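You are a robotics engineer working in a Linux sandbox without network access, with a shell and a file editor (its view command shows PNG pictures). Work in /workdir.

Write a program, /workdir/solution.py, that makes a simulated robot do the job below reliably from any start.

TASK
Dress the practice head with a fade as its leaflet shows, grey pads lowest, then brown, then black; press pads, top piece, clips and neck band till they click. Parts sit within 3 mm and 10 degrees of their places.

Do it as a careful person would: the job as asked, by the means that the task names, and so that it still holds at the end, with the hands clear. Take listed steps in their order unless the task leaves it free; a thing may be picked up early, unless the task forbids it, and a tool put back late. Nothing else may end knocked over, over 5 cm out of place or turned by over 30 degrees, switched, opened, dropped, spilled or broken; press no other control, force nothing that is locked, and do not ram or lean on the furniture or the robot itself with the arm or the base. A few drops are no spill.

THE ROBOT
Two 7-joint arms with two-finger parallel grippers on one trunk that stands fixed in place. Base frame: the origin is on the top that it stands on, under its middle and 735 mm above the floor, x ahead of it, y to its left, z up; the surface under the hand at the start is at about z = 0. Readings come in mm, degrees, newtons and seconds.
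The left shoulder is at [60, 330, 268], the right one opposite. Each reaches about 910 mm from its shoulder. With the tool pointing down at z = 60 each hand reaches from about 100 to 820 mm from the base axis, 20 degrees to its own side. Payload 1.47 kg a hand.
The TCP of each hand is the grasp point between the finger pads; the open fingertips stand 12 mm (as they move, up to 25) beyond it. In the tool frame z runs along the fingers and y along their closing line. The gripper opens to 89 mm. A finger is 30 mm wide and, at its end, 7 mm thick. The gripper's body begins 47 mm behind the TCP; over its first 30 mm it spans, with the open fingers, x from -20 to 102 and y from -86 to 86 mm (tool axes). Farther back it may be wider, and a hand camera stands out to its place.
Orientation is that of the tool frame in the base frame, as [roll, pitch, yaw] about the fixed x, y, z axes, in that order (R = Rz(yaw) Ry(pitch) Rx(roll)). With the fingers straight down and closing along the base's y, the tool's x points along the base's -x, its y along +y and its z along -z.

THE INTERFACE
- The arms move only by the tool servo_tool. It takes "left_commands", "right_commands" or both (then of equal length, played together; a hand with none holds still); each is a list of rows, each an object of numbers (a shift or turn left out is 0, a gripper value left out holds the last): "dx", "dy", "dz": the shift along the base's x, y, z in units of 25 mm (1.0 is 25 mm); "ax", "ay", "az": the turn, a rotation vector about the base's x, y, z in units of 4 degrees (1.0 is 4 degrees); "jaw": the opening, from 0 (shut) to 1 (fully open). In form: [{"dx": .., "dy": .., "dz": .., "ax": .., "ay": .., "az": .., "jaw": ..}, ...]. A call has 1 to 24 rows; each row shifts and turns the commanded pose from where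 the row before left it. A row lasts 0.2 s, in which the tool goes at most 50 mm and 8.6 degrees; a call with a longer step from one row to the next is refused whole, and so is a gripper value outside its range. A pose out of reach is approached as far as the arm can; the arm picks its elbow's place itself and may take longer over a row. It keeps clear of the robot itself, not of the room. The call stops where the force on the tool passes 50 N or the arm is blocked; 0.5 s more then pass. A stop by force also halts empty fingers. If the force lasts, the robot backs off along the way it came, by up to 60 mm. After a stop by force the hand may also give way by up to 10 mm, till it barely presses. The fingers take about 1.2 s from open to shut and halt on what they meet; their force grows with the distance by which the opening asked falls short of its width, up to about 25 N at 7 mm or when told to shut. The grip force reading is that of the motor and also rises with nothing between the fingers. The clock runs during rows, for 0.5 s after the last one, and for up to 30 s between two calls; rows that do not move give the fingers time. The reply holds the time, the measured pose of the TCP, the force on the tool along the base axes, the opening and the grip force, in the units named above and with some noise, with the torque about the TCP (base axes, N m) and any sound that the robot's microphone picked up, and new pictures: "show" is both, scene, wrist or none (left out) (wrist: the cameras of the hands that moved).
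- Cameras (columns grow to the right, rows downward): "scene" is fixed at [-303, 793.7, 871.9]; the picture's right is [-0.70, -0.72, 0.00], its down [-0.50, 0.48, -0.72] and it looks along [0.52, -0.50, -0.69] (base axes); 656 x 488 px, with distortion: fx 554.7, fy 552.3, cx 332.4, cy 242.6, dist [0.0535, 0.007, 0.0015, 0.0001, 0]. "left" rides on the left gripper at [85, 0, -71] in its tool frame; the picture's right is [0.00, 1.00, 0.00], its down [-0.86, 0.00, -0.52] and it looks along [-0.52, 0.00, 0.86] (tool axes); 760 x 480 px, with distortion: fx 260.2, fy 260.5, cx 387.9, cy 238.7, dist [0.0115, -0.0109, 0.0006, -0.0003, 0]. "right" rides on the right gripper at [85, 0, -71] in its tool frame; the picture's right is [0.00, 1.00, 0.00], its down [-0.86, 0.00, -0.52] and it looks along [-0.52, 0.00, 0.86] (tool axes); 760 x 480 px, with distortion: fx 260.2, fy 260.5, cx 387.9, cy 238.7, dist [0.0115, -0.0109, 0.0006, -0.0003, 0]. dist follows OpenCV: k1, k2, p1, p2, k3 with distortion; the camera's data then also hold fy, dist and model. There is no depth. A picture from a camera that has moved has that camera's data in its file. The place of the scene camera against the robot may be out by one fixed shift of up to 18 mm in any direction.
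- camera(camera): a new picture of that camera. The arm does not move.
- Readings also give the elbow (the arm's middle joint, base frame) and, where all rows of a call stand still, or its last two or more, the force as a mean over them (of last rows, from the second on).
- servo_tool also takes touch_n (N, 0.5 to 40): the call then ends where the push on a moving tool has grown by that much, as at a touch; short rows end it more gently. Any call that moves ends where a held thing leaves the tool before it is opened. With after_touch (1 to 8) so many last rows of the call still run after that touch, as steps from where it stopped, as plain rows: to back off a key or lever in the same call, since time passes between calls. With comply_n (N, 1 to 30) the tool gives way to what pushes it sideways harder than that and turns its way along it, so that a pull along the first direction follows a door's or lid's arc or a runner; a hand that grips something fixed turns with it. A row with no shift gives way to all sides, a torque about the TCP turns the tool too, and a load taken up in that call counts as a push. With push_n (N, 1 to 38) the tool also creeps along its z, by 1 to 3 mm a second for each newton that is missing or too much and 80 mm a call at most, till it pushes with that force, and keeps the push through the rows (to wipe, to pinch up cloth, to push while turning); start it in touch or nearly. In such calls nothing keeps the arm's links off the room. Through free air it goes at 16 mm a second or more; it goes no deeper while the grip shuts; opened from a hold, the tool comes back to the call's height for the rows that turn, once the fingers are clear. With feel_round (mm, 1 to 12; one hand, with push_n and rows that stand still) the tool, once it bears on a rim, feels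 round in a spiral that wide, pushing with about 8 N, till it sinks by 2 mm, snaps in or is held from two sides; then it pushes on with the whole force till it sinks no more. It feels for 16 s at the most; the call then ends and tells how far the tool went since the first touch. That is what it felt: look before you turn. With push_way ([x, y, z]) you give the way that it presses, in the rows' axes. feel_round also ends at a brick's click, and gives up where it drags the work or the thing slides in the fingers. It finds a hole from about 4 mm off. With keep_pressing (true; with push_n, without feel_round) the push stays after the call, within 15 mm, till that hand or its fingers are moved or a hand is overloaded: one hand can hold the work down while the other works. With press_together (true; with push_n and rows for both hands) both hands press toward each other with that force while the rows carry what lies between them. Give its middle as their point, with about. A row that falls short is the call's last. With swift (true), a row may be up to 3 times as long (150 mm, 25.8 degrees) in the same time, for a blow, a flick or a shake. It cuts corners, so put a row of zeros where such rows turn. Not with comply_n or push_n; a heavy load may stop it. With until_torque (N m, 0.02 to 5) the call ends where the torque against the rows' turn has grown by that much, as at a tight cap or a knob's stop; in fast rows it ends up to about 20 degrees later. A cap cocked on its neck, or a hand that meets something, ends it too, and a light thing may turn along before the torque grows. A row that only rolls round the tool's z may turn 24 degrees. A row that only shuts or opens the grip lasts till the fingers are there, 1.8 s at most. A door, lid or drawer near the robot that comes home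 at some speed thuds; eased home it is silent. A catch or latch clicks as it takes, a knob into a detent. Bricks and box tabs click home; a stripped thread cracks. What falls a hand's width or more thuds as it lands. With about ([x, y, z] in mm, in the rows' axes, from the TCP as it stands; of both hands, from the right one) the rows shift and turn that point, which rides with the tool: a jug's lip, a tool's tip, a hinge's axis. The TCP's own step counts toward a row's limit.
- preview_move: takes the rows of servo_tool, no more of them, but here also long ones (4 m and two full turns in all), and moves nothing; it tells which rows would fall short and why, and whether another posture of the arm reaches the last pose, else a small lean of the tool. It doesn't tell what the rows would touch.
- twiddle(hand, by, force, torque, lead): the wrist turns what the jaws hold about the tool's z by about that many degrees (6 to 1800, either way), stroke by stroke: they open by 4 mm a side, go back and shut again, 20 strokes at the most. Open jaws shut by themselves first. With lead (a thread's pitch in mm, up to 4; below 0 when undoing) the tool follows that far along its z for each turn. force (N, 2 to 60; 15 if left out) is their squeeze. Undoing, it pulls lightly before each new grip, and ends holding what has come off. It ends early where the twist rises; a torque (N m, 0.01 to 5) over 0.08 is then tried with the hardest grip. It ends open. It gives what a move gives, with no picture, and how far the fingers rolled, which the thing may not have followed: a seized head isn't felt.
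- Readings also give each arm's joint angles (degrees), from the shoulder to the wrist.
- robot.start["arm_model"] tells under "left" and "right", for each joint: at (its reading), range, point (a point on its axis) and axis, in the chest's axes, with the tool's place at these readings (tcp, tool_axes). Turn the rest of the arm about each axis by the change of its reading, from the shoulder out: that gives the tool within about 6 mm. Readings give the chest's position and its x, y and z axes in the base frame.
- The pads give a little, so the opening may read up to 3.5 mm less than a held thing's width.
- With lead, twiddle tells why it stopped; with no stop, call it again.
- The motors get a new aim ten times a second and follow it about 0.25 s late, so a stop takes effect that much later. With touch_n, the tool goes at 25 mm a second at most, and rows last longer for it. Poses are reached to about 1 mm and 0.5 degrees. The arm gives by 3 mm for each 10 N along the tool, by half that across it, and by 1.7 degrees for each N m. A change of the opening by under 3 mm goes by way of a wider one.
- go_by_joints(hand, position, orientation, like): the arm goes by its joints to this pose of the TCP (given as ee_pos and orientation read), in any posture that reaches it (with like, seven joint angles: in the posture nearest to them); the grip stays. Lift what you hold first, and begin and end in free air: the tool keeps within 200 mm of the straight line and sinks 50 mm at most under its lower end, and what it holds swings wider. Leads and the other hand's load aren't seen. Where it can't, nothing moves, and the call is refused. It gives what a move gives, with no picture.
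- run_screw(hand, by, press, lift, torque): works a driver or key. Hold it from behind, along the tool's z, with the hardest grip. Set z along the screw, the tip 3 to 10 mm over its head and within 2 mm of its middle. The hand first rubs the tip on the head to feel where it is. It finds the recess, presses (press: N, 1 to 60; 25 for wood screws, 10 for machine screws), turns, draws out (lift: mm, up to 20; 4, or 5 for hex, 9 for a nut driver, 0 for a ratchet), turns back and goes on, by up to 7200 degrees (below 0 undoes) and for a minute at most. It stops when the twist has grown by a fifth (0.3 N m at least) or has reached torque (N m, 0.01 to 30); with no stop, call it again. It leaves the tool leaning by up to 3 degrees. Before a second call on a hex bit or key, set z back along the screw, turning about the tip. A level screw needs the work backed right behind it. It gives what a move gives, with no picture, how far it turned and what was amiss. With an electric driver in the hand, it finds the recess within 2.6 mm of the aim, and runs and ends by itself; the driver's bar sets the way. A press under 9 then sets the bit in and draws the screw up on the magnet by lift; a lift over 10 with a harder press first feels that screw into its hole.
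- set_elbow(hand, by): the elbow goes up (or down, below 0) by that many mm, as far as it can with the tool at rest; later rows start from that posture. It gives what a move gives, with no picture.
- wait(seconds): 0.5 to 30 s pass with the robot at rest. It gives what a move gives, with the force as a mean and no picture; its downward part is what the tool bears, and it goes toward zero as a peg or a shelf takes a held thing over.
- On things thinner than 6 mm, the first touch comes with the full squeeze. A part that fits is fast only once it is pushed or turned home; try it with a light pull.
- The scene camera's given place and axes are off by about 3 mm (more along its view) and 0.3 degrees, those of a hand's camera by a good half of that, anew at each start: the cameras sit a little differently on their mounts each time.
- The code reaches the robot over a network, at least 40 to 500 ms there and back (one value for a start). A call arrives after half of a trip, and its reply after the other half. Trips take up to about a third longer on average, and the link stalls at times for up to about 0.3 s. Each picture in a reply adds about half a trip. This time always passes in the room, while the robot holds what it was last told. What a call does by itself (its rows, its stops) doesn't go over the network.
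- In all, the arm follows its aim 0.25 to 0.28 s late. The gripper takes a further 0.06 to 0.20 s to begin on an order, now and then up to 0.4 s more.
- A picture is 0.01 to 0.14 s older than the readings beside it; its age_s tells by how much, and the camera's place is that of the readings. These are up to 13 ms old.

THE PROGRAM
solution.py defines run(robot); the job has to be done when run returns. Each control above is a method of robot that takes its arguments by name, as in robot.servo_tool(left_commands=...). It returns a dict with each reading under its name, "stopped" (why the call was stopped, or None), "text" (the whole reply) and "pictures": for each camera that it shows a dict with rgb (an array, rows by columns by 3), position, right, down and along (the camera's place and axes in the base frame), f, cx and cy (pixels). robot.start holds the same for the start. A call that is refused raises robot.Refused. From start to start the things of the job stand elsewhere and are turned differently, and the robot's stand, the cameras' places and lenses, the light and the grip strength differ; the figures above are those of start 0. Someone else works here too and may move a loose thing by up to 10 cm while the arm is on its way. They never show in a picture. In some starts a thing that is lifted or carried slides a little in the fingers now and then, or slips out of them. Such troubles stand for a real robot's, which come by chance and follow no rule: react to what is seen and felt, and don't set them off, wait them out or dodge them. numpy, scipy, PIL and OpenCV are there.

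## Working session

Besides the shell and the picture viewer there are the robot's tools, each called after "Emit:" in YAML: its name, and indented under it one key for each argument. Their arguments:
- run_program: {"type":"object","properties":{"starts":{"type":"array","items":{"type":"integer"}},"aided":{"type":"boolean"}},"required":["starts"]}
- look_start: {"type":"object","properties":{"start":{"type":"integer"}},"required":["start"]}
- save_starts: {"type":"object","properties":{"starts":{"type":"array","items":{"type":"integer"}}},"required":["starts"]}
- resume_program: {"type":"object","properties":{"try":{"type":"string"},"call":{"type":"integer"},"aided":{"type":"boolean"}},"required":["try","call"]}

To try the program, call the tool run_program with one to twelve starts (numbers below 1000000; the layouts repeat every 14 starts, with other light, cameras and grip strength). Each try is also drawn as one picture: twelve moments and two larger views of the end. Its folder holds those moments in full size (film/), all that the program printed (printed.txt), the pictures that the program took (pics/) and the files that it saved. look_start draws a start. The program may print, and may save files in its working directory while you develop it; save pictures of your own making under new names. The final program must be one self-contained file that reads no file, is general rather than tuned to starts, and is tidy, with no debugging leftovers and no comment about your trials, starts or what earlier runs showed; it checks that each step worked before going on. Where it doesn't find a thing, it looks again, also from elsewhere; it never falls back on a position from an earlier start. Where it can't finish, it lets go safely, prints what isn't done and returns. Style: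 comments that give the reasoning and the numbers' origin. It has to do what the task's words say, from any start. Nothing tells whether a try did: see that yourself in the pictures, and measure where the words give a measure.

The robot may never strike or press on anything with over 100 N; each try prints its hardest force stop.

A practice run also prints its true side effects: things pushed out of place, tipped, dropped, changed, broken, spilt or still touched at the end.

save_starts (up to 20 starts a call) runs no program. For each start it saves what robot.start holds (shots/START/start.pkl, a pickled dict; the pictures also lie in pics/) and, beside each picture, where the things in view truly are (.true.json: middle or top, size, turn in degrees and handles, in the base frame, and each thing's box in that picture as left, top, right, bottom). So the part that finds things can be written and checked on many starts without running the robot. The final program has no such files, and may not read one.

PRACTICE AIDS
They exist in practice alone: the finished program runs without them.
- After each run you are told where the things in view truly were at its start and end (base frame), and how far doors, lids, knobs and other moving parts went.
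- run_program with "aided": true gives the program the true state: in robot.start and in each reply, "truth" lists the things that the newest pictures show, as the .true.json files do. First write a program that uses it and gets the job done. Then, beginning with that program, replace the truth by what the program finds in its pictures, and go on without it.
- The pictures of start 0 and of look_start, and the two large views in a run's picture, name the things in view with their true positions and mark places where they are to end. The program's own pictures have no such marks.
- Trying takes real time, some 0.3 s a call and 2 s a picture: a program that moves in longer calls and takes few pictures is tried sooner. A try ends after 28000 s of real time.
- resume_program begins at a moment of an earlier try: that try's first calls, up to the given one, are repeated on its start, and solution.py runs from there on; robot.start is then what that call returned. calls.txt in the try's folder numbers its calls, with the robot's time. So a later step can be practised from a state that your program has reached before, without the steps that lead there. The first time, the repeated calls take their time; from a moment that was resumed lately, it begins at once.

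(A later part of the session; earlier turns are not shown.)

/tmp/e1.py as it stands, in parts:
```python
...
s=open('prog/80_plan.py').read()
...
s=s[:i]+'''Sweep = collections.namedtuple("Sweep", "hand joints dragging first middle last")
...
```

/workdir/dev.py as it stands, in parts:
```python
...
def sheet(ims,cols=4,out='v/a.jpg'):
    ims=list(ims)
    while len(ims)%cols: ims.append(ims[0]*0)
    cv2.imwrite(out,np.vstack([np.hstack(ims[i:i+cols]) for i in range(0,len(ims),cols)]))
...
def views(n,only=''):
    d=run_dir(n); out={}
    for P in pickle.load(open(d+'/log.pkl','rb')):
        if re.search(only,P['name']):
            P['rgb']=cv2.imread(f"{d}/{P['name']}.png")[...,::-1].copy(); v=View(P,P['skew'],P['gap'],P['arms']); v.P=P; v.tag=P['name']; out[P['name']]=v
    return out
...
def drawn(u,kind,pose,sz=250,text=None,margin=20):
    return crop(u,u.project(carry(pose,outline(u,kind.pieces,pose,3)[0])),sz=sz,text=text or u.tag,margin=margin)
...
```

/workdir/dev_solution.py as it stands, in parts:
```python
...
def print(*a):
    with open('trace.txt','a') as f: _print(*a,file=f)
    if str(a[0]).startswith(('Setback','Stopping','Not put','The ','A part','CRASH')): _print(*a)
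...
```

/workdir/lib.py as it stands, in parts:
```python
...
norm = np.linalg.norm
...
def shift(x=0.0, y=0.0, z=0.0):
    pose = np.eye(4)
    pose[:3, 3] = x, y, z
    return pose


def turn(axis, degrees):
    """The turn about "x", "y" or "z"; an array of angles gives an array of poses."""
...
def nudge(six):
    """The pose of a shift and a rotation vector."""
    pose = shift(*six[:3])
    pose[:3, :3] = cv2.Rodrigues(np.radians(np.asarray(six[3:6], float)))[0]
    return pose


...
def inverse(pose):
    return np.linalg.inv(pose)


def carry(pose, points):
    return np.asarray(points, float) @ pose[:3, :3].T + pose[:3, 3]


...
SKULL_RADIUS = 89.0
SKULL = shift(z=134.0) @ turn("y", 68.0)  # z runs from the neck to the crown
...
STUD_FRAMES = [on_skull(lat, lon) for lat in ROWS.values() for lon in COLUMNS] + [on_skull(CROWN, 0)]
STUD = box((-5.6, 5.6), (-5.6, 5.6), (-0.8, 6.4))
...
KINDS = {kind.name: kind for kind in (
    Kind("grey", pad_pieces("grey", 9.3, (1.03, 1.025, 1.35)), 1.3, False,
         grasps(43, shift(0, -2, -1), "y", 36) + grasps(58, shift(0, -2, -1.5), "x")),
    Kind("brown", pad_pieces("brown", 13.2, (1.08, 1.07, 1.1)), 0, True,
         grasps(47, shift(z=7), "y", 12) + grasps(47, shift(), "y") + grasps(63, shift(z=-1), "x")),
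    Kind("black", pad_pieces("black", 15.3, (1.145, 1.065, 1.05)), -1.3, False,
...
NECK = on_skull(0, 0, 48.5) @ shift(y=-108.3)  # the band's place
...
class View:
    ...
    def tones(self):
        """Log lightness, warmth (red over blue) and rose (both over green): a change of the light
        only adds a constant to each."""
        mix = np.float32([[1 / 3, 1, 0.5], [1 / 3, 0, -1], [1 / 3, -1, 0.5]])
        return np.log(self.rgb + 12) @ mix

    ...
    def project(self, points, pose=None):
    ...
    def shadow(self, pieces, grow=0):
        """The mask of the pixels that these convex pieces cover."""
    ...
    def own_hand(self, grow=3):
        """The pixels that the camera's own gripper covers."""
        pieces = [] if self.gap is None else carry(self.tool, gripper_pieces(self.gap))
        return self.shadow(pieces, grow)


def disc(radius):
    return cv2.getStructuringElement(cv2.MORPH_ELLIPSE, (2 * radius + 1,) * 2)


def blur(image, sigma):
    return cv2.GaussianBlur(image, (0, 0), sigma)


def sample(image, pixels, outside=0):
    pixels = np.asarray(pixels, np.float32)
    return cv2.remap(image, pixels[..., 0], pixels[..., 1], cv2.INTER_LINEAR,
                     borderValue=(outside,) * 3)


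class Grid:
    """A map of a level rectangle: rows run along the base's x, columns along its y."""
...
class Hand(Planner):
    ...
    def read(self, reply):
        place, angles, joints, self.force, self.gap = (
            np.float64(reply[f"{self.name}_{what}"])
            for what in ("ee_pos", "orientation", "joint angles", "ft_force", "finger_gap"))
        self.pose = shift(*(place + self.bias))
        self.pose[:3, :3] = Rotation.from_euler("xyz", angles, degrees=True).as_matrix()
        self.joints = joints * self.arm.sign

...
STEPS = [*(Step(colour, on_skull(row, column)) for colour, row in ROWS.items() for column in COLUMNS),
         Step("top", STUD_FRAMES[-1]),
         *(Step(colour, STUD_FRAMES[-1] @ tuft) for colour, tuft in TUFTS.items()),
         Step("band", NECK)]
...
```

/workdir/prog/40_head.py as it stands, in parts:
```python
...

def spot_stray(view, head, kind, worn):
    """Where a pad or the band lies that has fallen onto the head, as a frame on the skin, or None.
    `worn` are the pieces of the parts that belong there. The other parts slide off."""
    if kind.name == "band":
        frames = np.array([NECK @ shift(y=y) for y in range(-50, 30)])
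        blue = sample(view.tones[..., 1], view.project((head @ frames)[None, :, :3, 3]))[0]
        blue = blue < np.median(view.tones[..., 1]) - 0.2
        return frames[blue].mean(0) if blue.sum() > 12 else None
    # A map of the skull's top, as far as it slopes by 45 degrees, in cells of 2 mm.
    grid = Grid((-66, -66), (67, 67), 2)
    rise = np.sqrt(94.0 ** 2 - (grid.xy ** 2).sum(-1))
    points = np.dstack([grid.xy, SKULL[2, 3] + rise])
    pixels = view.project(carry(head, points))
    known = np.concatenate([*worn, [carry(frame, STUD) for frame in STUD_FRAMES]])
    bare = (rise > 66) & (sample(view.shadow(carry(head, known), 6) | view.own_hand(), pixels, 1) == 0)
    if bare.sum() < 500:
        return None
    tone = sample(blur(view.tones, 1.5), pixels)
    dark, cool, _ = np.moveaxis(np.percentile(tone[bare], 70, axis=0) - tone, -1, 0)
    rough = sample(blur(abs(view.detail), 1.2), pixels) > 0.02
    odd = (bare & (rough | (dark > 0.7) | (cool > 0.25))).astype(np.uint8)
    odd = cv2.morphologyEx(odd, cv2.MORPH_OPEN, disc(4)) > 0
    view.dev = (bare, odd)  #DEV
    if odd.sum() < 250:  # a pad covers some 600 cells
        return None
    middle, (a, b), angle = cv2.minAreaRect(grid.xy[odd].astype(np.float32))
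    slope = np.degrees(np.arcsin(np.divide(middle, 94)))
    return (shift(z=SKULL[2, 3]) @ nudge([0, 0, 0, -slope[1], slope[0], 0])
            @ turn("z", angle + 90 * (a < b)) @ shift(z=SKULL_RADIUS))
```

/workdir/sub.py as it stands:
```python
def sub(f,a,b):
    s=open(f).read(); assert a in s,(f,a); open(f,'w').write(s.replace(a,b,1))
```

```bash
cd /workdir && cat prog/75_table.py prog/78_held.py
```

```text
# --------------------------------------------------------------------------- finding the parts

def ramp(values, low, high):
    return np.clip((values - low) / (high - low), 0, 1)


def weighted_blur(image, weight, sigma):
    """Blur that takes in only the weighted pixels, from four times as far where there are none."""
    weight = weight.astype(np.float32)[..., None]
    both = np.concatenate([image * weight, weight], -1)
    both = blur(both, sigma) + 0.02 * blur(both, 4 * sigma) + 1e-4 * both.mean((0, 1))
    return both[..., :-1] / (both[..., -1:] + 1e-12)


def table_in(view, room):
    """The mask of the pixels that see our stretch of the table past the fixtures and the arms."""
    height, width = view.rgb.shape[:2]
    pixels = np.stack(np.meshgrid(np.arange(1.5, width, 4), np.arange(1.5, height, 4)), -1)
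    ways = view.rays(pixels)
    length = view.place[2] / np.maximum(-ways[:, 2], 0.05)
    free = (ways[:, 2] < -0.3) & (room.inside(view.place + ways * length[:, None]) > 6)
    ways, length = ways[free], length[free]
    centres, radii = view.arms[:, :3] - view.place, view.arms[:, 3] + 5
    along = ways @ centres.T
    nearest = np.clip(along, 0, length[:, None])
    hit = ((centres ** 2).sum(1) + nearest * (nearest - 2 * along) < radii ** 2).any(1)
    gone = np.full(len(ways), 20.0)
    for _ in range(40):  # each ray advances by as much as is surely empty
        going = np.flatnonzero(~hit & (gone < length))
        gaps = room.fixed_distance(view.place + ways[going] * gone[going, None])
        hit[going] = gaps < 2
        gone[going] += np.maximum(gaps, 6)
    free[free] = ~hit
    mask = cv2.resize(free.reshape(pixels.shape[:2]).astype(np.float32), (width, height))
    return (mask > 0.9) & (view.own_hand() == 0)


COLOURS = {"orange": (1, 0, -1), "pink": (1, -1, 0), "band": (-1, 0, 1)}  # what sets them off


class Sight:
    """What one picture shows of the loose parts."""

    def __init__(self, view, room):
        self.view, self.open = view, table_in(view, room)
        self.kinds = [*KINDS.values(), *(kind for kind in OVERTURNED if kind.name in room.fallen)]
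        # What was sought in vain may stand on an edge, so that its silhouette hardly fits.
        self.least = {kind: 0.2 if kind in room.missed else 0.5 for kind in self.kinds}
        tone = view.tones
        # Fine contrast: about 0.003 on the bare table and over 0.025 on any hair.
        busy = blur(abs(view.detail), 1.2)
        # The band and the clips are smooth too, but tinted.
        tint = blur(tone[..., 1], 1.5)
        tinted = abs(tint - np.median(np.r_[tint[self.open & (busy < 0.012)], 0])) > 0.16
        islands = self.islands(busy)
        bare = self.open & (cv2.dilate(busy + islands, disc(3)) < 0.012) & ~tinted
        table = cv2.resize(weighted_blur(tone[2::4, 2::4], bare[2::4, 2::4], 4), busy.shape[::-1])
        light, warm, rose = np.moveaxis(blur(tone, 0.7) - table, -1, 0)
        pink, band = ramp(rose, 0.15, 0.35), ramp(-warm, 0.17, 0.3)
        orange = ramp(warm + 0.3 * ramp(light, 0, 0.8), 0.5, 0.7) * (1 - pink)  # gloss pales it
        plain = (1 - cv2.dilate(np.max([pink, band, orange], 0), disc(2))) * self.open
        edged = cv2.dilate(ramp(busy, 0.01, 0.02), disc(2))
        rough = cv2.erode(edged, disc(4)) * plain
        # An overturned piece of hair shows its smooth back as an island, and its sides round it.
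        backs = cv2.erode(np.maximum(edged, cv2.dilate(islands, disc(10))), disc(4))
        backs = np.maximum(backs, tinted) * cv2.dilate(islands, disc(16)) * plain
        # Against the table, a grey back is 0.45 lighter, a brown one 0.26 warmer and a black one
        # 0.12 cooler.
        light, warm, _ = np.moveaxis(weighted_blur(tone - table, islands, 2.5), -1, 0)
        self.likeness = {"grey back": backs * ramp(light, 0.2, 0.3),
                         "brown back": backs * ramp(warm, 0.1, 0.18),
                         "black back": backs * ramp(-warm, 0.03, 0.06)}
        # Likewise grey hair is 0.15 lighter, black 0.75 darker and brown 0.3 warmer.
        light, warm, _ = np.moveaxis(weighted_blur(tone - table, rough, 2.5), -1, 0)
        brown, dark = ramp(warm, 0.08, 0.18), ramp(-light, 0.15, 0.35)
        self.likeness.update(black=rough * (1 - brown) * dark, brown=rough * brown, band=band,
                             orange=orange, pink=pink, grey=rough * (1 - brown) * (1 - dark))

    def islands(self, busy):
        """The mask of the smooth patches that edges cut off from the table. The top piece, the
        largest part, covers some 10000 square mm."""
        tone = blur(self.view.tones, 1.5)
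        grain = busy * np.exp(tone[..., 0])  # in grey levels it is the same in light and dark
        edges = ((grain > 2.5 * np.median(np.r_[grain[self.open], 0]))
                 | (norm(np.gradient(tone, axis=(0, 1)), axis=(0, 3)) > 0.03))
        calm = self.open & (cv2.dilate(edges.astype(np.uint8), disc(4)) == 0)
        _, labels, areas, _ = self.blobs(calm)
        return ((100 < areas) & (areas < 11000)).astype(np.float32)[labels]

    def blobs(self, mask):
        """A mask's patches: their spans in pixels, labels, areas on the table and middles."""
        _, labels, stats, middles = cv2.connectedComponentsWithStats(mask.astype(np.uint8))
        areas = [0] + [size * self.scale(at) ** 2 for size, at in zip(stats[1:, 4], middles[1:])]
        return stats[:, 2:4].max(1), labels, np.array(areas), middles

    def shows(self, part):
        """False if the part's place is in plain view from above and it isn't there."""
        covered, up = self.view.shadow(part.pieces) > 0, self.view.place - part.place
        seen = covered & self.open
        return (up[2] < 0.75 * norm(up) or seen.sum() < 30 + 0.5 * covered.sum()
                or self.likeness[part.kind.colour][seen].mean() > 0.3)

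    def confirms(self, part, wary):
        """Whether a part that was measured still lies at that place. Unless `wary`, it is enough
        that something does."""
        # Seen at a slant, a part shines and loses its colour, but stays full of edges.
        like = np.maximum(self.likeness[part.kind.colour], sum(self.likeness[row] for row in ROWS))
        pixel, yaws = self.view.project(part.place), [heading(part.pose)]
        there, nearby = (self.match(part.kind, like, pixel, play, yaws).overlap for play in (4, 30))
        pose, fit = self.fit_outline(part.kind, part.pose)
        if there < 0.5 or nearby - there > 0.04: print("  confirm", np.round([there, nearby - there, fit, apart(pose, part.pose)[0]], 2).tolist(), self.view.tag)  #DEV
        outlined = fit > 0.55 and apart(pose, part.pose)[0] < 3
        return there > 0.3 and (not wary or outlined or there > nearby - 0.05)

    def parts(self):
        """The parts in the picture: each blob of a colour, the largest first, is given to the
        kind that explains it best."""
        found, unexplained = [], self.open.copy()
        for colour, like in self.likeness.items():
            kinds = [kind for kind in self.kinds if kind.colour == colour]
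            untried = blur(like, 1.0) > 0.5
            for _ in range(8 * bool(kinds)):
                spans, labels, areas, middles = self.blobs(untried & unexplained)
                blob = areas.argmax()
                if areas[blob] < 0.2 * min(np.prod((kind.high - kind.low)[:2]) for kind in kinds):
                    break
                matches = [self.match(kind, like * unexplained, middles[blob], spans[blob] // 2)
                           for kind in kinds]
                best = max(match.overlap for match in matches)
                matches = [self.settle(match) for match in matches
                           if match.overlap > max(self.least[match.kind], best - 0.1)]
                if matches:
                    found.append(max(matches, key=lambda match: match.trust))
                    found[-1].rivals = matches  #DEV
                    unexplained &= self.view.shadow(found[-1].pieces, 3) == 0
                else:
                    untried &= labels != blob
        return found

    def scale(self, pixel):
        """The mm that one pixel spans on the table."""
        place = self.view.at_height(pixel, 10)
        return carry(inverse(self.view.pose), place)[2] / self.view.focal[0]

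    def match(self, kind, like, pixel, play, yaws=None):
        """The part within `play` pixels whose silhouette overlaps best with its likeness."""
        view, best = self.view, Part(kind, None)
        place = view.at_height(pixel, kind.lying_at((0, 0), 0)[2] @ np.r_[kind.middle, 1])
        half = int(min(0.75 * norm(kind.high - kind.low) / self.scale(pixel), 200)) + 6
        corner = np.round(pixel) - half

        def window(image):
            move = np.c_[np.eye(2), play - corner]
            return cv2.warpAffine(image.astype(np.float32), move, (2 * (half + play),) * 2)

        # A hidden pixel counts a little against a pose, so that no part is put out of sight.
        like, counted = window(like), 0.3 + 0.7 * window(self.open)
        for yaw in yaws or range(0, 180 if kind.symmetric else 360, 12):
            stamp = np.zeros((2 * half,) * 2, np.float32)
            for piece in view.project(carry(kind.lying_at(place, yaw), kind.pieces)) - corner:
                cv2.fillConvexPoly(stamp, cv2.convexHull(np.round(piece).astype(np.int32)), 1)
            ring = cv2.dilate(stamp, disc(2 + half // 10)) - stamp
            inside, area, outside = (cv2.matchTemplate(image, mask, cv2.TM_CCORR) for image, mask
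                                     in ((like, stamp), (counted, stamp), (like, ring)))
            _, overlap, _, at = cv2.minMaxLoc(inside / (area + 1.5 * outside + 1))
            if overlap > best.overlap:
                best.pose = kind.lying_at(view.at_height(pixel + at - play, place[2]), yaw)
                best.overlap = overlap
        return best

    def fit_outline(self, kind, pose):
        """Shift and turn a part on the table till its outline lies on the picture's edges. Gives
        its pose and the share of the outline that fits."""
        view, middle = self.view, shift(*carry(pose, kind.middle))
        if kind.name in COLOURS:
            colour = view.rgb @ np.float32(COLOURS[kind.name]) / np.median(view.rgb[::4, ::4])
            find = functools.partial(steepest_fall, colour, least=0.03)
        else:
            find = functools.partial(outermost_edge, view.slope)

        def moved(trial):
            return middle @ nudge(trial) @ inverse(middle) @ pose

        def misses(trial):
            return edges.misses(moved(trial))

        values = np.zeros(6)
        for reach in (5, 3.5, 2.5, 2.5):
            points, normals = outline(view, kind.pieces, moved(values))
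            pixels = view.project(carry(moved(values), points))
            shown = sample(self.open.astype(np.float32), (pixels + 2 * normals)[None])[0] > 0.99
            if shown.sum() < 8:
                return pose, 0.0
            edges = Edges(view, moved(values), points[shown], normals[shown],
                          functools.partial(find, reach=reach))
            values = adjust(misses, values, np.array([20, 20, 0, 0, 0, 30.0]), reach / 4)
        return moved(values), np.exp(-misses(values) ** 2 / 2).sum() / edges.sought

    def settle(self, part):
        """Let the outline settle a part's pose, and which of its ends is the wide one."""
        kind, middle = part.kind, part.place
        fits = sorted((self.fit_outline(kind, kind.lying_at(middle, heading(part.pose) + end))
                       for end in ((0,) if kind.symmetric else (0, 180))), key=lambda fit: -fit[1])
        part.pose, part.fit = fits[0]
        part.lead = 1.0 if kind.symmetric else part.fit - fits[1][1]
        around = self.view.shadow(part.pieces, 5)
        hidden = 1 - (around & self.open).sum() / (around.sum() + 1)
        part.trust = (part.overlap + 0.4 * part.fit - 0.5 * hidden
                      - norm(middle - self.view.place) / 2000)
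        return part


# ----------------------------------------------------------------------- a part in the fingers

class Hold:
    """A part in a hand. The first picture is taken as it is grasped, while its pose is known;
    later ones are compared with that to see how far it has slid."""

    HALF, PLAY = 10, 32  # half a patch's width and how far it is looked for, in pixels

    def __init__(self, kind, grasp, pose, view):
        self.kind, self.grasp, self.view = kind, grasp, view
        self.first = self.pose = pose  # in the tool frame
        self.slide = np.zeros(6)  # from the one to the other
        self.touched_early = False  # on its way down to the table

    def patches(self, now):
        """Points on the part's outline and on its face, in the tool frame, each with a map of how
        well the patch round it matches the new picture nearby."""
        before, pieces = self.view, carry(self.first, self.kind.pieces)
        mask = before.shadow(carry(before.tool, pieces), 3) & (1 - before.own_hand(2))
        # An edge may be light on dark in one picture and dark on light in the next.
        marks = [(point, "slope") for point in outline(before, pieces, before.tool, 10)[0]]
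        if self.kind.colour in ROWS:
            middle = carry(self.first, [0, 0, -SKULL_RADIUS])
            marks += [(top, "detail") for top in pieces[:, 1::2].mean(1)
                      if (top - middle) @ (MOUNT[:3, 3] - top) > 0]
        elif self.kind.name in TUFTS:
            # The fingers hide a clip's sides, but not its ends and those of its steel spring.
            ends = np.r_[box([0], (-19, 19), [2.3]), box([0], (-15, -13, 13, 15), [5])]
            marks += [(end, "slope") for end in carry(self.first, ends)]
        for point, look in marks:
            def cut(image, half):
                return cv2.getRectSubPix(image.astype(np.float32), (2 * half + 1,) * 2,
                                         tuple(before.project(carry(before.tool, point))))

            counted = np.round(cut(mask, self.HALF))
            if counted.mean() > 0.45:
                yield point, np.nan_to_num(cv2.matchTemplate(
                    cut(getattr(now, look), self.HALF + self.PLAY),
                    cut(getattr(before, look), self.HALF), cv2.TM_CCOEFF_NORMED, mask=counted))

    def update(self, now):
        """Follow the part in a new picture: its patches vote on how it has moved."""
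        found = list(self.patches(now))
        if not found:
            return
        points, maps = map(np.array, zip(*found))
        pixels = now.project(carry(now.tool, points))
        pivot = np.array([0, 0, tip_length(self.grasp.width) - 4])
        # Between the fingers a part can slide and pivot, and a pad also rolls on its sloping
        # sides. The smallest move that explains the picture is taken; the more so for a clip,
        # which shows few patches and is held by the fingers' whole width.
        spread = np.array([4, 0.7, 4.5, 3, 7, 2.5])
        doubt = 0.012 * np.array([1, 3, 1, 3, 3, 3]) if self.kind.name in TUFTS else 0.004

        def votes(slides):
            turns = Rotation.from_rotvec(slides[:, 3:], degrees=True).as_matrix()
            moved = (turns @ (points - pivot).T).transpose(2, 0, 1) + pivot + slides[:, :3]
            steps = now.project(carry(now.tool, moved)) - pixels[:, None] + self.PLAY
            likeness = [sample(image, step[None])[0] for image, step in zip(maps, steps)]
            return np.mean(likeness, 0) - norm(slides * doubt, axis=1)

        random, best = np.random.default_rng(0), np.tile(self.slide, (40, 1))
        for reach in (1, 1, 1, 0.5, 0.3, 0.2, 0.12, 0.07, 0.04, 0.02):
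            slides = np.r_[best, np.repeat(best, 100, 0) + random.normal(0, reach * spread, (4000, 6))]
            best = slides[np.argsort(-votes(slides))[:40]]
        # Along the camera's line of sight the pose is unsure by a millimetre or two, so it is
        # only changed for a move that clearly shows.
        new, old = votes(np.array([best[0], self.slide]))
        self.dev = (best[0], new, old, len(points))  #DEV
        if old < 0.2 or new > old + 0.06: print("  slid", *[np.round(x, 2) for x in self.dev], now.tag)  #DEV
        if new > max(old + 0.06, 0.2):
            self.slide = best[0]
            self.pose = shift(*pivot) @ nudge(self.slide) @ shift(*-pivot) @ self.first
```

```bash
cd /workdir && cat build.sh dev.py t_stray.py src/drop3.py src/rec.py tr2.sh; nproc; free -g
```

```text
cat prog/*.py > devlib.py
cat devlib.py src/rec.py > dev_solution.py
grep -v '#DEV' devlib.py > lib.py
from devlib import *
import pickle,time,geo
from scipy.optimize import least_squares
np.set_printoptions(precision=2,suppress=True,linewidth=200)
def outline_ix(view,W,spacing=2.):
    """outline with linear weights on flattened corners"""
    # trick: recover (piece,a,b,share) by tagging
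    flat=view.project(W); origin,far=flat.min((0,1))-3,flat.max((0,1))+3; zoom=4.
    mask=np.zeros(np.ceil((far-origin)*zoom).astype(int)[::-1],np.uint8); edges=[]
    for index,corners in enumerate(flat):
        hull=cv2.convexHull(corners.astype(np.float32),returnPoints=False).ravel()
        cv2.fillConvexPoly(mask,np.round((corners[hull]-origin)*zoom).astype(np.int32),1)
        edges.append(np.c_[np.full(len(hull),index),hull,np.roll(hull,-1)])
    piece,a,b=np.concatenate(edges).T; way=flat[piece,b]-flat[piece,a]; ends=np.cumsum(norm(way,axis=1)); marks=np.arange(spacing/2,ends[-1],spacing); edge=np.searchsorted(ends,marks)
    piece,a,b,way=piece[edge],a[edge],b[edge],way[edge]; length=norm(way,axis=1,keepdims=True); share=1-(ends[edge]-marks)[:,None]/length; normals=way[:,::-1]*[1,-1]/length
    beyond=np.round((flat[piece,a]+share*way-origin)*zoom+1.8*normals).astype(int); free=mask[beyond[:,1],beyond[:,0]]==0
    piece,a,b,share=piece[free],a[free],b[free],share[free]
    return (lambda W:W[piece,a]*(1-share)+W[piece,b]*share),normals[free]
def shapefit(V,model,x,find,spread,Ls=(7,5,4,3,3,3)):
    """model(x,i)->world pieces for view i"""
    x=np.array(x,float); x0=x.copy()
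    for L in Ls:
        O=[]
        for i,v in enumerate(V):
            W=model(x,i); g,n=outline_ix(v,W); uv=v.project(g(W)); t=find(v,uv,n,L); ok=np.isfinite(t)&(sample(v.own_hand(),uv[None],1)[0]==0); O.append((i,v,g,ok,uv+n*t[:,None],n))
        res=lambda d:np.concatenate([((v.project(g(model(x0+d,i)))-q)*n).sum(1)[ok] for i,v,g,ok,q,n in O])
        x=x0+adjust(res,x-x0,np.array(spread,float),L/6)
    print(x,'med',np.median(abs(res(x-x0))).round(2)); return x,O
def crop(v,pts,extra=None,sz=420,gamma=.6,margin=20,text=None):
    c=(pts.min(0)+pts.max(0))/2; S=sz/(np.ptp(pts,axis=0).max()+margin)
    M=np.array([[S,0,sz/2-c[0]*S],[0,S,sz/2-c[1]*S]]); im=cv2.warpAffine(v.rgb[...,::-1].copy(),M,(sz,sz),flags=cv2.INTER_CUBIC); im=(255*(im.clip(0,255)/255)**gamma).astype(np.uint8)
    for u in pts: cv2.circle(im,tuple(np.round(M@[*u,1]).astype(int).tolist()),1 if sz>250 else 0,(0,0,255),-1)
    if extra is not None:
        for u in extra: cv2.circle(im,tuple(np.round(M@[*u,1]).astype(int).tolist()),0,(0,255,0),-1)
    if text: cv2.putText(im,text,(3,12),0,.4,(0,255,255),1)
    return im
def sheet(ims,cols=4,out='v/a.jpg'):
    ims=list(ims)
    while len(ims)%cols: ims.append(ims[0]*0)
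    cv2.imwrite(out,np.vstack([np.hstack(ims[i:i+cols]) for i in range(0,len(ims),cols)]))
def cells(G): return np.array([G[i:i+2,j:j+2].reshape(8,3) for i in range(G.shape[0]-1) for j in range(G.shape[1]-1)])
NAMES={'stubble pad':'grey','short hair pad':'brown','long hair pad':'black','top hair piece':'top','orange claw clip':'orange','pink claw clip':'pink','neck band':'band'}
def truth_part(t):
    k=KINDS[NAMES[t['name']]]; p=turn('z',t['yaw'])@k.lying; c=carry(p,(k.low+k.high)/2)
    return Part(k,shift(t['centre'][0]-c[0],t['centre'][1]-c[1])@p)
def mkview(P,skew=None):
    v=View(P,P['skew'] if skew is None else skew,P['gap']); v.P=P; return v
CENTRE={'grey':(0,-1.9,2.4),'brown':(0,0,4.6),'black':(0,1.9,7),'top':(0,17.4,4.6),'orange':(0,0,1.7),'pink':(0,0,1.7),'band':(0,0,-23.6)}
def truth_part(t):
    k=KINDS[NAMES[t['name']]]; p=turn('z',t['yaw'])@k.lying; c=carry(p,CENTRE[k.name])
    return Part(k,shift(t['centre'][0]-c[0],t['centre'][1]-c[1])@p)
def arms_of(s,gap=88):
    out=[]
    for h in HANDS:
        a=Arm(s,h); c,r=a.balls(np.array(s[h+'_joint angles'])*a.sign,hand_balls(gap)); out.append(np.c_[c[0],r])
    return out
def err(p,truth):
    T=[truth_part(t) for t in truth if NAMES.get(t['name'])==p.kind.name]
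    if not T: return np.full(3,999.)
    t=min(T,key=lambda t:norm(t.pose[:3,3]-p.pose[:3,3])); e=carry(inverse(t.pose),p.pose[:3,3]); a=wrap(heading(p.pose)-heading(t.pose))
    if p.kind.symmetric: a=wrap(2*a)/2
    return np.r_[e[:2],a]
import glob
def run_dir(n): return glob.glob('/workdir/runs/%03d_start%s'%(int(str(n).split('.')[0]),(str(n)+'.*').split('.')[1]))[0]
def views(n,only=''):
    d=run_dir(n); out={}
    for P in pickle.load(open(d+'/log.pkl','rb')):
        if re.search(only,P['name']):
            P['rgb']=cv2.imread(f"{d}/{P['name']}.png")[...,::-1].copy(); v=View(P,P['skew'],P['gap'],P['arms']); v.P=P; v.tag=P['name']; out[P['name']]=v
    return out
def room_of(v):
    r=Room(); r.head,r.leaflet=v.P['head'],v.P['leaflet']; r.parts=[Part(ALL[n],p) for n,p in v.P['parts']]; r.fallen=v.P.get('fallen',{}); return r
def drawn(u,kind,pose,sz=250,text=None,margin=20):
    return crop(u,u.project(carry(pose,outline(u,kind.pieces,pose,3)[0])),sz=sz,text=text or u.tag,margin=margin)
def planners(v,k=0):
    s=pickle.load(open(f'/workdir/shots/{k}/start.pkl','rb')); room=room_of(v); H=[Planner(s,n,room) for n in HANDS]; H[0].other,H[1].other=H[1],H[0]
    for h,q in zip(H,v.P['joints']): h.joints=q; h.head=room.head; h.gap=88
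    return room,H
def tkind(t):
    n=NAMES[t['name']]; a=t.get('tilt',0)
    if a<30: return KINDS[n]
    K=[k for k in OVERTURNED if k.name==n and abs(np.degrees(np.arccos((k.lying@k.turned)[2,2].clip(-1,1)))-a)<15]
    return K[0] if K else None
def kname(k): return k.name+{1:'',0:'/side',-1:'/over'}[round(k.turned[2,2])]+'T'*bool(k.lying[2,2]<.9) if k else 'odd'
def judge(p,truth):
    c=carry(p.pose@p.kind.turned,CENTRE[p.kind.name]); T=[t for t in truth if t['name'] in NAMES]
    if not T: return None,999,0
    t=min(T,key=lambda t:norm((t['centre']-c)[:2])); return tkind(t),norm((t['centre']-c)[:2]),t
ALL={kname(k):k for k in [*KINDS.values(),*OVERTURNED]}
from dev import *
import sys
ims=[]; n=0
for arg in sys.argv[2:]:
    run,rx=arg.split(':')
    for v in views(run,rx).values():
        head=v.P['own_head'] if v.P['own_head'] is not None else v.P['head']
        if head is None: continue
        p=carry(head,[0,0,200]); up=v.place-p; u=v.project(p)
        if up[2]<.8*norm(up) or not(120<u[0]<640 and 80<u[1]<330): continue
        worn=[carry(s.seat,s.kind.pieces) for s in STEPS[:v.P['step']]]
        if v.P['hold']: worn.append(carry(inverse(head)@v.tool@v.P['hold'][2],ALL[v.P['hold'][0]].pieces))
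        kind=STEPS[min(v.P['step'],12)].kind
        if kind.name in ('top','orange','pink') or (kind.name=='band' and v.P['hold']): continue
        f=spot_stray(v,head,kind,worn); n+=1
        if f is not None or sys.argv[1]=='all':
            if f is not None: print(run,v.tag,kind.name,(head@f)[:3,3].round(),round(heading(f)))
            ims.append(drawn(v,kind,head@(f if f is not None else STEPS[7].seat),sz=240,text=run+' '+v.tag+(' none' if f is None else ''),margin=170))
print(n,'views',len(ims))
if ims: sheet(ims[:12],6)

RNG=np.random.default_rng(); DROPPED=set()
def drop(hand,where):
    DROPPED.add(len(hand.robot.job.done))
    print('The test drops the',hand.hold.kind.title,where,'at',hand.pose[:3,3].round(),'tilt %.0f'%np.degrees(np.arccos((hand.pose@hand.hold.pose)[2,2])),'call',hand.robot.n)
    hand.grip(hand.gap+6); hand.grip(0); hand.check_hold()
def due(hand,p): return hand.hold and len(hand.robot.job.done) not in DROPPED and RNG.random()<p
_bring=Hand.bring
def bring(self,station):
    if due(self,PWAY):
        self.other.park(); haul=self.haul(self.here,station,self.gap,self.load())
        if haul:
            P=haul.postures[:RNG.integers(1,len(haul.postures))]
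            all(self.go(stop) for stop in self.straightened(P)); drop(self,'on the way')
    _bring(self,station)
Hand.bring=bring
_move=Hand.move
def move(self,*stages,**kw):
    if sys._getframe(1).f_code.co_name=='set_on' and len(stages)==2 and stages[1][1]==15 and due(self,PHEAD):
        a,b=stages[0][0],stages[1][0]; _move(self,(shift(*(b-a)[:3,3]*RNG.uniform(0,2.2))@a,15)); drop(self,'over the head')
    return _move(self,*stages,**kw)
Hand.move=move
_dress=Job.dress
def dress(self):
    while True:
        try: return _dress(self)
        except GiveUp as e:
            step=self.to_do[0]; print('The test SKIPS',step.kind.title,e); self.done.append(step); self.room.fast+=1
            self.setbacks,self.searches,self.snags,self.room.missed=0,0,[],set(); self.dare(False)
Job.dress=dress


import pickle,sys,time
np.set_printoptions(precision=1,suppress=True,linewidth=200)
NAMES={'stubble pad':'grey','short hair pad':'brown','long hair pad':'black','top hair piece':'top','orange claw clip':'orange','pink claw clip':'pink','neck band':'band'}
CENTRE={'grey':(0,-1.9,2.4),'brown':(0,0,4.6),'black':(0,1.9,7),'top':(0,17.4,4.6),'orange':(0,0,1.7),'pink':(0,0,1.7),'band':(0,0,-23.6)}
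_print=print
def print(*a):
    with open('trace.txt','a') as f: _print(*a,file=f)
    if str(a[0]).startswith(('Setback','Stopping','Not put','The ','A part','CRASH')): _print(*a)
def kname(k): return k.name+{1:'',0:'/side',-1:'/over'}[round(k.turned[2,2])]+'T'*bool(k.lying[2,2]<.9)
def dev_error(view,p):
    T=[t for t in (view.truth or []) if NAMES.get(t['name'])==p.kind.name]
    if not T: return ''
    c=carry(p.pose@p.kind.turned,CENTRE[p.kind.name]); t=min(T,key=lambda t:norm(t['centre']-c))
    return 'ERR %s %.0f'%(((c-t['centre'])@p.pose[:3,:3])[:2],wrap(heading(p.pose)-t['yaw']))
def st(h,seat,tag):
    if not h.hold: return
    e=six_of(inverse(seat)@h.pose@h.hold.pose)
    print(f'    {tag} p={e[:3]} F={h.force@seat[:3,:3]} gap={h.gap}')
REC=[]
class Recorder:
    def __init__(s,robot): s.robot=robot; s.start=robot.start; s.Refused=robot.Refused; s.log=[]; s.n=0; s.goes=[]; s.meets=[]; REC.append(s)
    def __getattr__(s,name):
        def call(**kw):
            if name=='go_by_joints':
                h=s.job.hands[kw['hand']=='right']; G=dict(hand=h.name,a=h.joints,b=np.array(kw['like'])*h.arm.sign,other=h.other.joints,gap=h.gap,hold=h.hold and h.hold.kind.name,got=None,n=s.n+1); s.goes.append(G)
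            try:
                r=getattr(s.robot,name)(**kw); s.n+=1
                if name=='go_by_joints': G.update(got=np.array(r[h.name+'_joint angles'])*h.arm.sign,dt=r['time']-h.time)
                if name=='servo_tool' and 'would meet' in r['text']:
                    h=s.job.hands['right_commands' in kw]; s.meets.append(dict(hand=h.name,q=np.array(r[h.name+'_joint angles'])*h.arm.sign,other=h.other.joints,gap=r[h.name+'_finger_gap'],why=r['text'].split('would meet')[1][:18]))
            except s.Refused as e: s.n+=1; print('    REFUSED',s.n,name,str(e)[:300],np.round(kw.get('like',0)),np.round(kw.get('position',0))); raise
            ex=' | '.join(x[:200] for x in r.get('text','').split('\n') if x and not x.startswith(('left_','right_','chest','time','left joints','right joints','head pan')) and 'changed by as much as was asked' not in x and x!='heard: snap' and not x.startswith('stops so far'))
            if ex and (name!='camera' or 'heard' in ex): print('    #',s.n,name,ex[:400])
            return r
        return call
    def keep(s,hand,view,reply):
        P=dict(reply['pictures'][hand.name]); f=sys._getframe(2); names=[]
        while f and len(names)<3: names.append(f.f_code.co_name); f=f.f_back
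        tag='%03d_%s'%(s.n,names[2] if names[1]=='look_at' else names[1] if s.n else hand.name); room=hand.room
        P.update(name=tag,hand=hand.name,truth=reply.get('truth'),gap=hand.gap,skew=hand.skew,head=room.head,own_head=hand.head,leaflet=room.leaflet,arms=view.arms,parts=[(kname(p.kind),p.pose) for p in room.parts],step=len(s.job.done),fallen=dict(room.fallen),hold=hand.hold and (kname(hand.hold.kind),hand.hold.first,hand.hold.pose,hand.hold.view.tag),joints=[h.joints for h in s.job.hands])
        cv2.imwrite(tag+'.png',P.pop('rgb')[...,::-1]); s.log.append(P); pickle.dump(s.log,open('log.pkl','wb')); view.truth=reply.get('truth'); view.tag=tag
        return view
_run=run
def run(robot):
    try: _run(robot)
    except Exception:
        import traceback; print('CRASH',traceback.format_exc()[-1200:])
    pickle.dump((REC[-1].goes,REC[-1].meets),open('goes.pkl','wb'))
for d in "$@"; do echo "== $d"; grep -v "^    push\|release\|felt a touch\|_[a-z]* stops so far: [0-9]*$\|^   home\|REFUSED\|POSTURE\|lost at\|slipped out\|heard: thud$\|^left\|^right\|^head\|touch.*row's line" runs/$d/trace.txt | sed 's/ t [0-9.]* call / #/; s/  */ /g; s/Setback: /!/; s/ (array.*//; s/ cost [0-9]*//' | cut -c1-130 | awk '{if ($0 ~ /^ seen/) {prev=""; print} else {if (prev!="") print prev; prev=$0}} END{print prev}'; done
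2
               total        used        free      shared  buff/cache   available
Mem:               3           0           2           0           0           3
Swap:              0           0           0
```

```bash
cd /workdir && ls runs | wc -l; for d in runs/*; do if ! grep -q "The test drops" $d/trace.txt 2>/dev/null; then n=$(grep -c "lost at" $d/trace.txt 2>/dev/null); [ "$n" != "0" ] && [ -n "$n" ] && echo "$d $(grep '^head' $d/trace.txt | cut -c1-22) $(grep 'lost at' $d/trace.txt | sed 's/  */ /g; s/\] .*/]/' | tr '\n' ' ') $(tail -1 $d/trace.txt | cut -c1-40)"; fi; done; ls runs | cut -c1-3 | uniq -c | tr '\n' ' '
```

```text
69
runs/016_start6 head [375.5  44.7   0.  lost at [499.1 423.8 229.1]  lost at [548.6 25.4 125.8]  The head is dressed.
runs/016_start7 head [ 376.5 -154.6     lost at [ 380.8 -355.2 168.3]  The head is dressed.
runs/023_start16 head [375.6  44.6   0.  lost at [ 449.6 -272.7 188.9]  lost at [499.1 190.8 227.3]  lost at [ 200.7 -174.1 156.1]  lost at [533.6 292.1 245.2]  lost at [444.3 364.9 102.2]  lost at [ 412.7 -226.8 118.8]  lost at [ 342.2 -130.6 234.8]  lost at [ 356.8 -142.2 125.8]  Not put on: grey pad, grey pad, grey pad
runs/023_start22 head [374.5 -54.6   0.  lost at [564. 208.3 252.9]  lost at [473.9 168.3 185.1]  lost at [ 224.8 -564. 139.3]  lost at [ 293.1 -578.5 139. ]  lost at [341.4 174.7 161.1]  lost at [359.5 198.4 128.2]  lost at [ 344.4 -422.3 104.9]  lost at [151.1 47.3 119.6]  lost at [ 156.8 -224.7 167.5]  Not put on: grey pad, grey pad, grey pad
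runs/024_start16 head [375.7  44.6   0.  lost at [ 465.7 -230.2 243. ]  lost at [493.8 248.1 157.8]  lost at [462.8 208. 184.9]  lost at [506.7 196.5 173.4]  lost at [ 421.5 -184.4 145.3]  lost at [478.5 265.8 106.9]  lost at [198.9 213.1 128.7]  lost at [525.5 162.6 106. ]  lost at [451.2 262.7 185.3]  Not put on: grey pad, grey pad, grey pad
runs/024_start18 head [ 326.  -104.2     lost at [ 369.4 -293.1 180.4]  lost at [ 332.6 -262.8 336.7]  lost at [453.2 311.9 143.3]  lost at [159.4 121.9 151.9]  lost at [449.6 120.9 170.6]  lost at [434.9 99.7 223.1]  lost at [403.7 83.7 166.1]  lost at [272.8 156.3 111.3]  lost at [240. 153.6 103.2]  lost at [226.1 158.6 100.2]  lost at [468.5 -1. 287.6]  lost at [186.6 119.8 124.3]  Not put on: grey pad, grey pad, grey pad
runs/024_start20 head [375.   45.    0.  lost at [229. -62.8 172.4]  lost at [201.7 173.2 173.9]  lost at [435.8 437.3 175.9]  lost at [191.6 167.5 178.3]  lost at [478.1 256.2 166.8]  lost at [458.4 244.7 115.6]  lost at [490.9 238.4 194.4]  lost at [364.7 434.3 124.5]  lost at [546.2 338.6 217.1]  lost at [556. 379.9 104.8]  lost at [ 298. -402. 130.8]  lost at [ 302.6 -359.6 124.5]  Not put on: grey pad, grey pad, grey pad
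runs/025_start23 head [375.8  -4.1   0.  lost at [430. 160.3 541.9]  Not put on: neck band.
runs/025_start25 head [ 326.2 -103.8     lost at [443.6 -8.2 341. ]  Not put on: black pad, top piece, orange
runs/026_start23 head [375.8  -4.    0.  lost at [265.8 203. 78.9]  lost at [139.6 -82.2 169.3]  The head is dressed.
runs/026_start25 head [ 326.1 -103.9     lost at [217.8 -2.9 213.8]  Not put on: grey pad, brown pad, brown p
      1 002       1 003       1 004       1 005       1 006       1 007       1 008       1 009       1 010       4 011       2 012       1 013       2 014       3 015       6 016       1 017       6 018       1 019       2 020       3 021       3 022       2 023       3 024       4 025       4 026       1 027      12 028 
```

```bash
cd /workdir && cp -r prog prog_028 && python - <<'E'
from sub import sub
f='prog/40_head.py'
sub(f,'''    pixels = view.project(carry(head, points))
    known = np.concatenate([*worn, [carry(frame, STUD) for frame in STUD_FRAMES]])
    bare = (rise > 66) & (sample(view.shadow(carry(head, known), 6) | view.own_hand(), pixels, 1) == 0)
    if bare.sum() < 500:
        return None
''','''    pixels, eye = view.project(carry(head, points)), carry(inverse(head), view.place) - points
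    facing = (np.dstack([grid.xy, rise]) / 94 * eye).sum(-1) > 0.45 * norm(eye, axis=-1)
    known = np.concatenate([*worn, [carry(frame, STUD) for frame in STUD_FRAMES]])
    hidden = sample(view.shadow(carry(head, known), 6) | view.own_hand(), pixels, 1)
    bare = (rise > 66) & facing & (hidden == 0)
    if bare.sum() < 500:
        return None
''')
sub(f,'''    odd = (bare & (rough | (dark > 0.7) | (cool > 0.25))).astype(np.uint8)
''','''    odd = (bare & (dark > 0) & (rough | (dark > 0.7) | (cool > 0.25))).astype(np.uint8)
''')
E
sh build.sh; python t_stray.py pos '27.29:^8[789]' 28.30:. 28.31:. 28.32:. 28.33:. 28.34:. 28.35:. 28.36:. 28.37:. 28.38:. 28.39:. 28.40:. 28.41:.
```

```text
28.31 006_calibrate grey [355.  34. 210.] 51
28.31 017_calibrate grey [354.  27. 214.] 36
28.31 021_calibrate grey [356.  31. 213.] 30
28.37 006_calibrate grey [339.  20. 211.] 4
28.37 008_calibrate grey [342.  25. 211.] -176
28.37 017_calibrate grey [336.  19. 211.] -176
28.37 021_calibrate grey [343.  24. 213.] 4
28.38 008_calibrate grey [340. -29. 210.] 175
28.38 018_calibrate grey [338. -31. 211.] 164
28.38 022_calibrate grey [342. -27. 212.] -176
148 views 10
```

View /workdir/v/a.jpg

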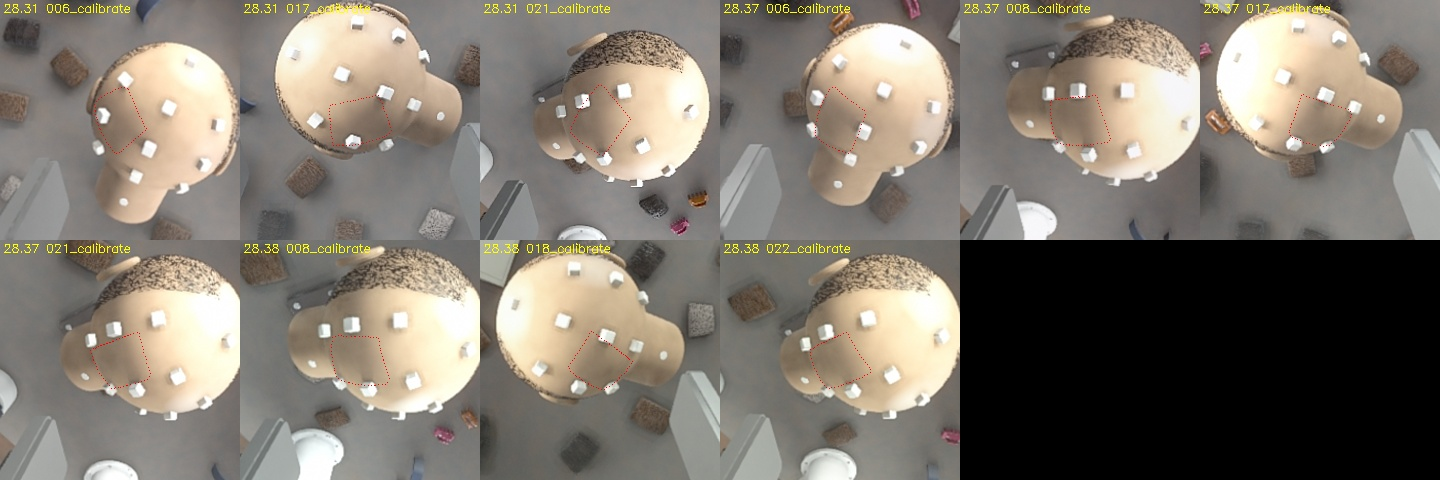

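```bash
cd /workdir && ls runs/027_start29 | grep -E '^8[6-9]|^9' | tr '\n' ' '; grep -n "over the head" runs/02[78]*/trace.txt | cut -c1-160
```

```text
862_measure.png 865_measure.png 869_pick_up.png 872_pick_up.png 877_carry_to.png 884_scan.png 892_measure.png 896_pick_up.png 901_measure.png 905_pick_up.png 908_pick_up.png 916_turn_over.png 922_turn_over.png 929_put_down.png 937_measure.png 943_pick_up.png 946_pick_up.png 951_carry_to.png 954_set_on.png 979_measure.png 984_pick_up.png 987_pick_up.png 993_put_down.png runs/027_start29/trace.txt:7:The test drops the grey pad over the head at [258. 537. 216.] tilt 61 call 28
runs/027_start29/trace.txt:40:The test drops the grey pad over the head at [259. 447. 235.] tilt 49 call 122
runs/027_start29/trace.txt:200:The test drops the brown pad over the head at [317. 446. 276.] tilt 22 call 447
runs/027_start29/trace.txt:293:The test drops the black pad over the head at [401. 534. 268.] tilt 34 call 625
runs/027_start29/trace.txt:314:The test drops the black pad over the head at [389. 446. 289.] tilt 5 call 675
runs/027_start29/trace.txt:388:The test drops the black pad over the head at [400. 366. 255.] tilt 34 call 878
runs/027_start29/trace.txt:450:The test drops the pink clip over the head at [502. 426. 279.] tilt 41 call 1066
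runs/027_start29/trace.txt:475:The test drops the neck band over the head at [239. 446. 183.] tilt 22 call 1279
runs/028_start33/trace.txt:67:The test drops the black pad over the head at [400. -78. 250.] tilt 35 call 233
runs/028_start36/trace.txt:162:The test drops the neck band over the head at [230. -55. 206.] tilt 22 call 591
runs/028_start37/trace.txt:159:The test drops the neck band over the head at [242.  -6. 179.] tilt 22 call 569
runs/028_start38/trace.txt:37:The test drops the grey pad over the head at [ 258. -140.  218.] tilt 61 call 121
```

```bash
cd /workdir && sed -i 's/(rough | (dark > 0.7) | (cool > 0.25))/(rough | (dark > 1.1) | (cool > 0.25))/' prog/40_head.py && sh build.sh; python t_stray.py pos '27.29:.' 28.31:. 28.37:. 28.38:. 26.25:. 25.23:.
```

```text
67 views 0
```

View /workdir/v/a.jpg

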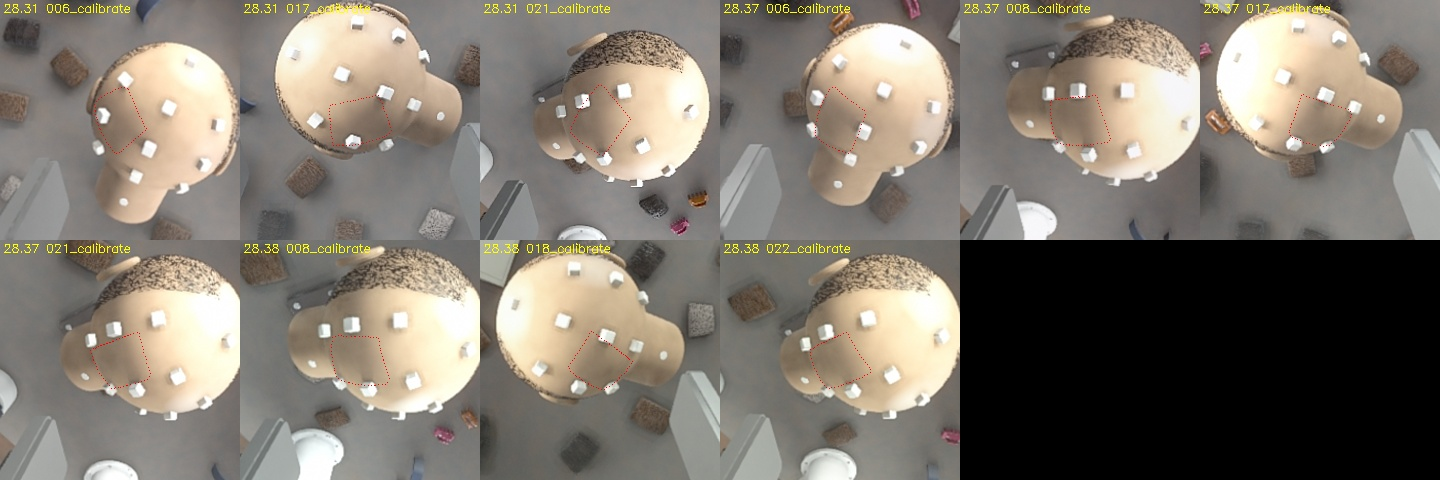

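```bash
cd /workdir && cat > t_s2.py <<'E'
from dev import *
ims=[]
for v in views('27.29','^(6[89]|7|8|95)').values():
    head=v.P['own_head'] if v.P['own_head'] is not None else v.P['head']
    p=carry(head,[0,0,200]); up=v.place-p; u=v.project(p)
    if up[2]<.5*norm(up) or not(40<u[0]<720 and 20<u[1]<460): continue
    worn=[carry(s.seat,s.kind.pieces) for s in STEPS[:v.P['step']]]
    f=spot_stray(v,head,KINDS['black'],worn)
    d=getattr(v,'dev',None)
    print(v.tag,up.round(),v.P['step'],f is not None,d and (d[0].sum(),d[1].sum()))
    ims.append(drawn(v,KINDS['black'],head@(f if f is not None else STEPS[7].seat),sz=300,text=v.tag,margin=200))
sheet(ims[:8],4)
E
python t_s2.py
```

```text
758_scan [122. 128. 120.] 7 True (np.int64(506), np.int64(291))
797_scan [ 42. 129. 142.] 8 False None
836_scan [ 42. 138. 143.] 8 False None
877_carry_to [ 23. -72. 198.] 8 False (np.int64(644), np.int64(0))
```

View /workdir/v/a.jpg

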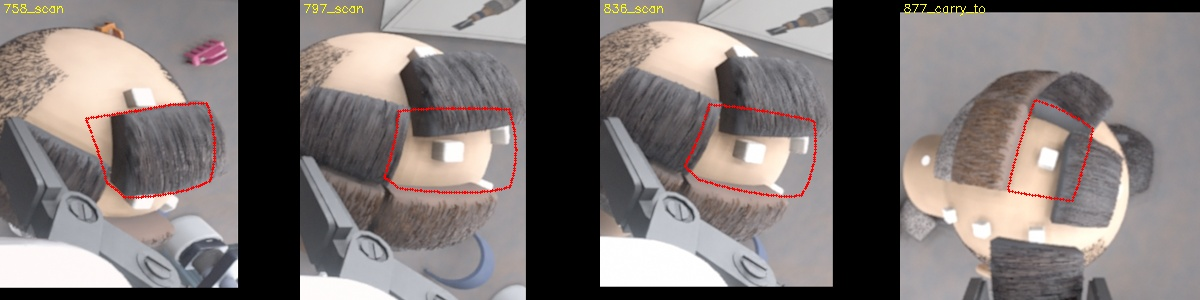

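```bash
cd /workdir && python - <<'E'
f='prog/40_head.py'
s=open(f).read()
i=s.index('def spot_stray')
s=s[:i]+'''def spot_stray(view, head, kind, worn):
    """Where a pad or the band lies that has fallen onto the head, as a frame on the skin, or None.
    `worn` are the pieces of the parts that belong there. The other parts slide off."""
    warmth = blur(view.tones[..., 1], 1.5) - np.median(view.tones[..., 1])
    if kind.name == "band":
        frames = np.array([NECK @ shift(y=y) for y in range(-50, 30)])
        blue = sample(warmth, view.project((head @ frames)[None, :, :3, 3]))[0] < -0.2
        return frames[blue].mean(0) if blue.sum() > 12 else None
    # A map of the skull's top, as far as it slopes by 45 degrees, at half a pad's height.
    grid, radius = Grid((-66, -66), (67, 67), 2), SKULL_RADIUS + 7
    rise = np.sqrt(radius ** 2 - (grid.xy ** 2).sum(-1))
    points = np.dstack([grid.xy, SKULL[2, 3] + rise])
    pixels, eye = view.project(carry(head, points)), carry(inverse(head), view.place) - points
    facing = (np.dstack([grid.xy, rise]) * eye).sum(-1) > 0.45 * radius * norm(eye, axis=-1)
    known = np.concatenate([*worn, [carry(frame, STUD) for frame in STUD_FRAMES]])
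    hidden = sample(view.shadow(carry(head, known), 6) | view.own_hand(), pixels, 1)
    # Skin is smooth, and some 0.3 warmer than the table except where it is overexposed.
    odd = (blur(abs(view.detail), 1.2) > 0.02) | (warmth < 0.1) & (view.rgb[..., 0] < 235)
    odd = sample(odd.astype(np.uint8), pixels) & (rise > 66) & facing & (hidden == 0)
    odd = cv2.morphologyEx(odd, cv2.MORPH_OPEN, disc(4)) > 0
    view.dev = ((rise > 66) & facing & (hidden == 0), odd)  #DEV
    if odd.sum() < 250:  # a pad covers some 600 cells
        return None
    middle, (a, b), angle = cv2.minAreaRect(grid.xy[odd].astype(np.float32))
    slope = np.degrees(np.arcsin(np.divide(middle, radius)))
    return (shift(z=SKULL[2, 3]) @ nudge([0, 0, 0, -slope[1], slope[0], 0])
            @ turn("z", angle + 90 * (a < b)) @ shift(z=SKULL_RADIUS))
'''
open(f,'w').write(s)
E
sh build.sh; python t_stray.py pos 28.30:. 28.31:. 28.32:. 28.33:. 28.34:. 28.35:. 28.36:. 28.37:. 28.38:. 28.39:. 28.40:. 28.41:.;  python t_s2.py
```

```text
147 views 0
758_scan [122. 128. 120.] 7 True (np.int64(522), np.int64(282))
797_scan [ 42. 129. 142.] 8 False (np.int64(343), np.int64(109))
836_scan [ 42. 138. 143.] 8 False (np.int64(324), np.int64(106))
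877_carry_to [ 23. -72. 198.] 8 True (np.int64(700), np.int64(262))
```

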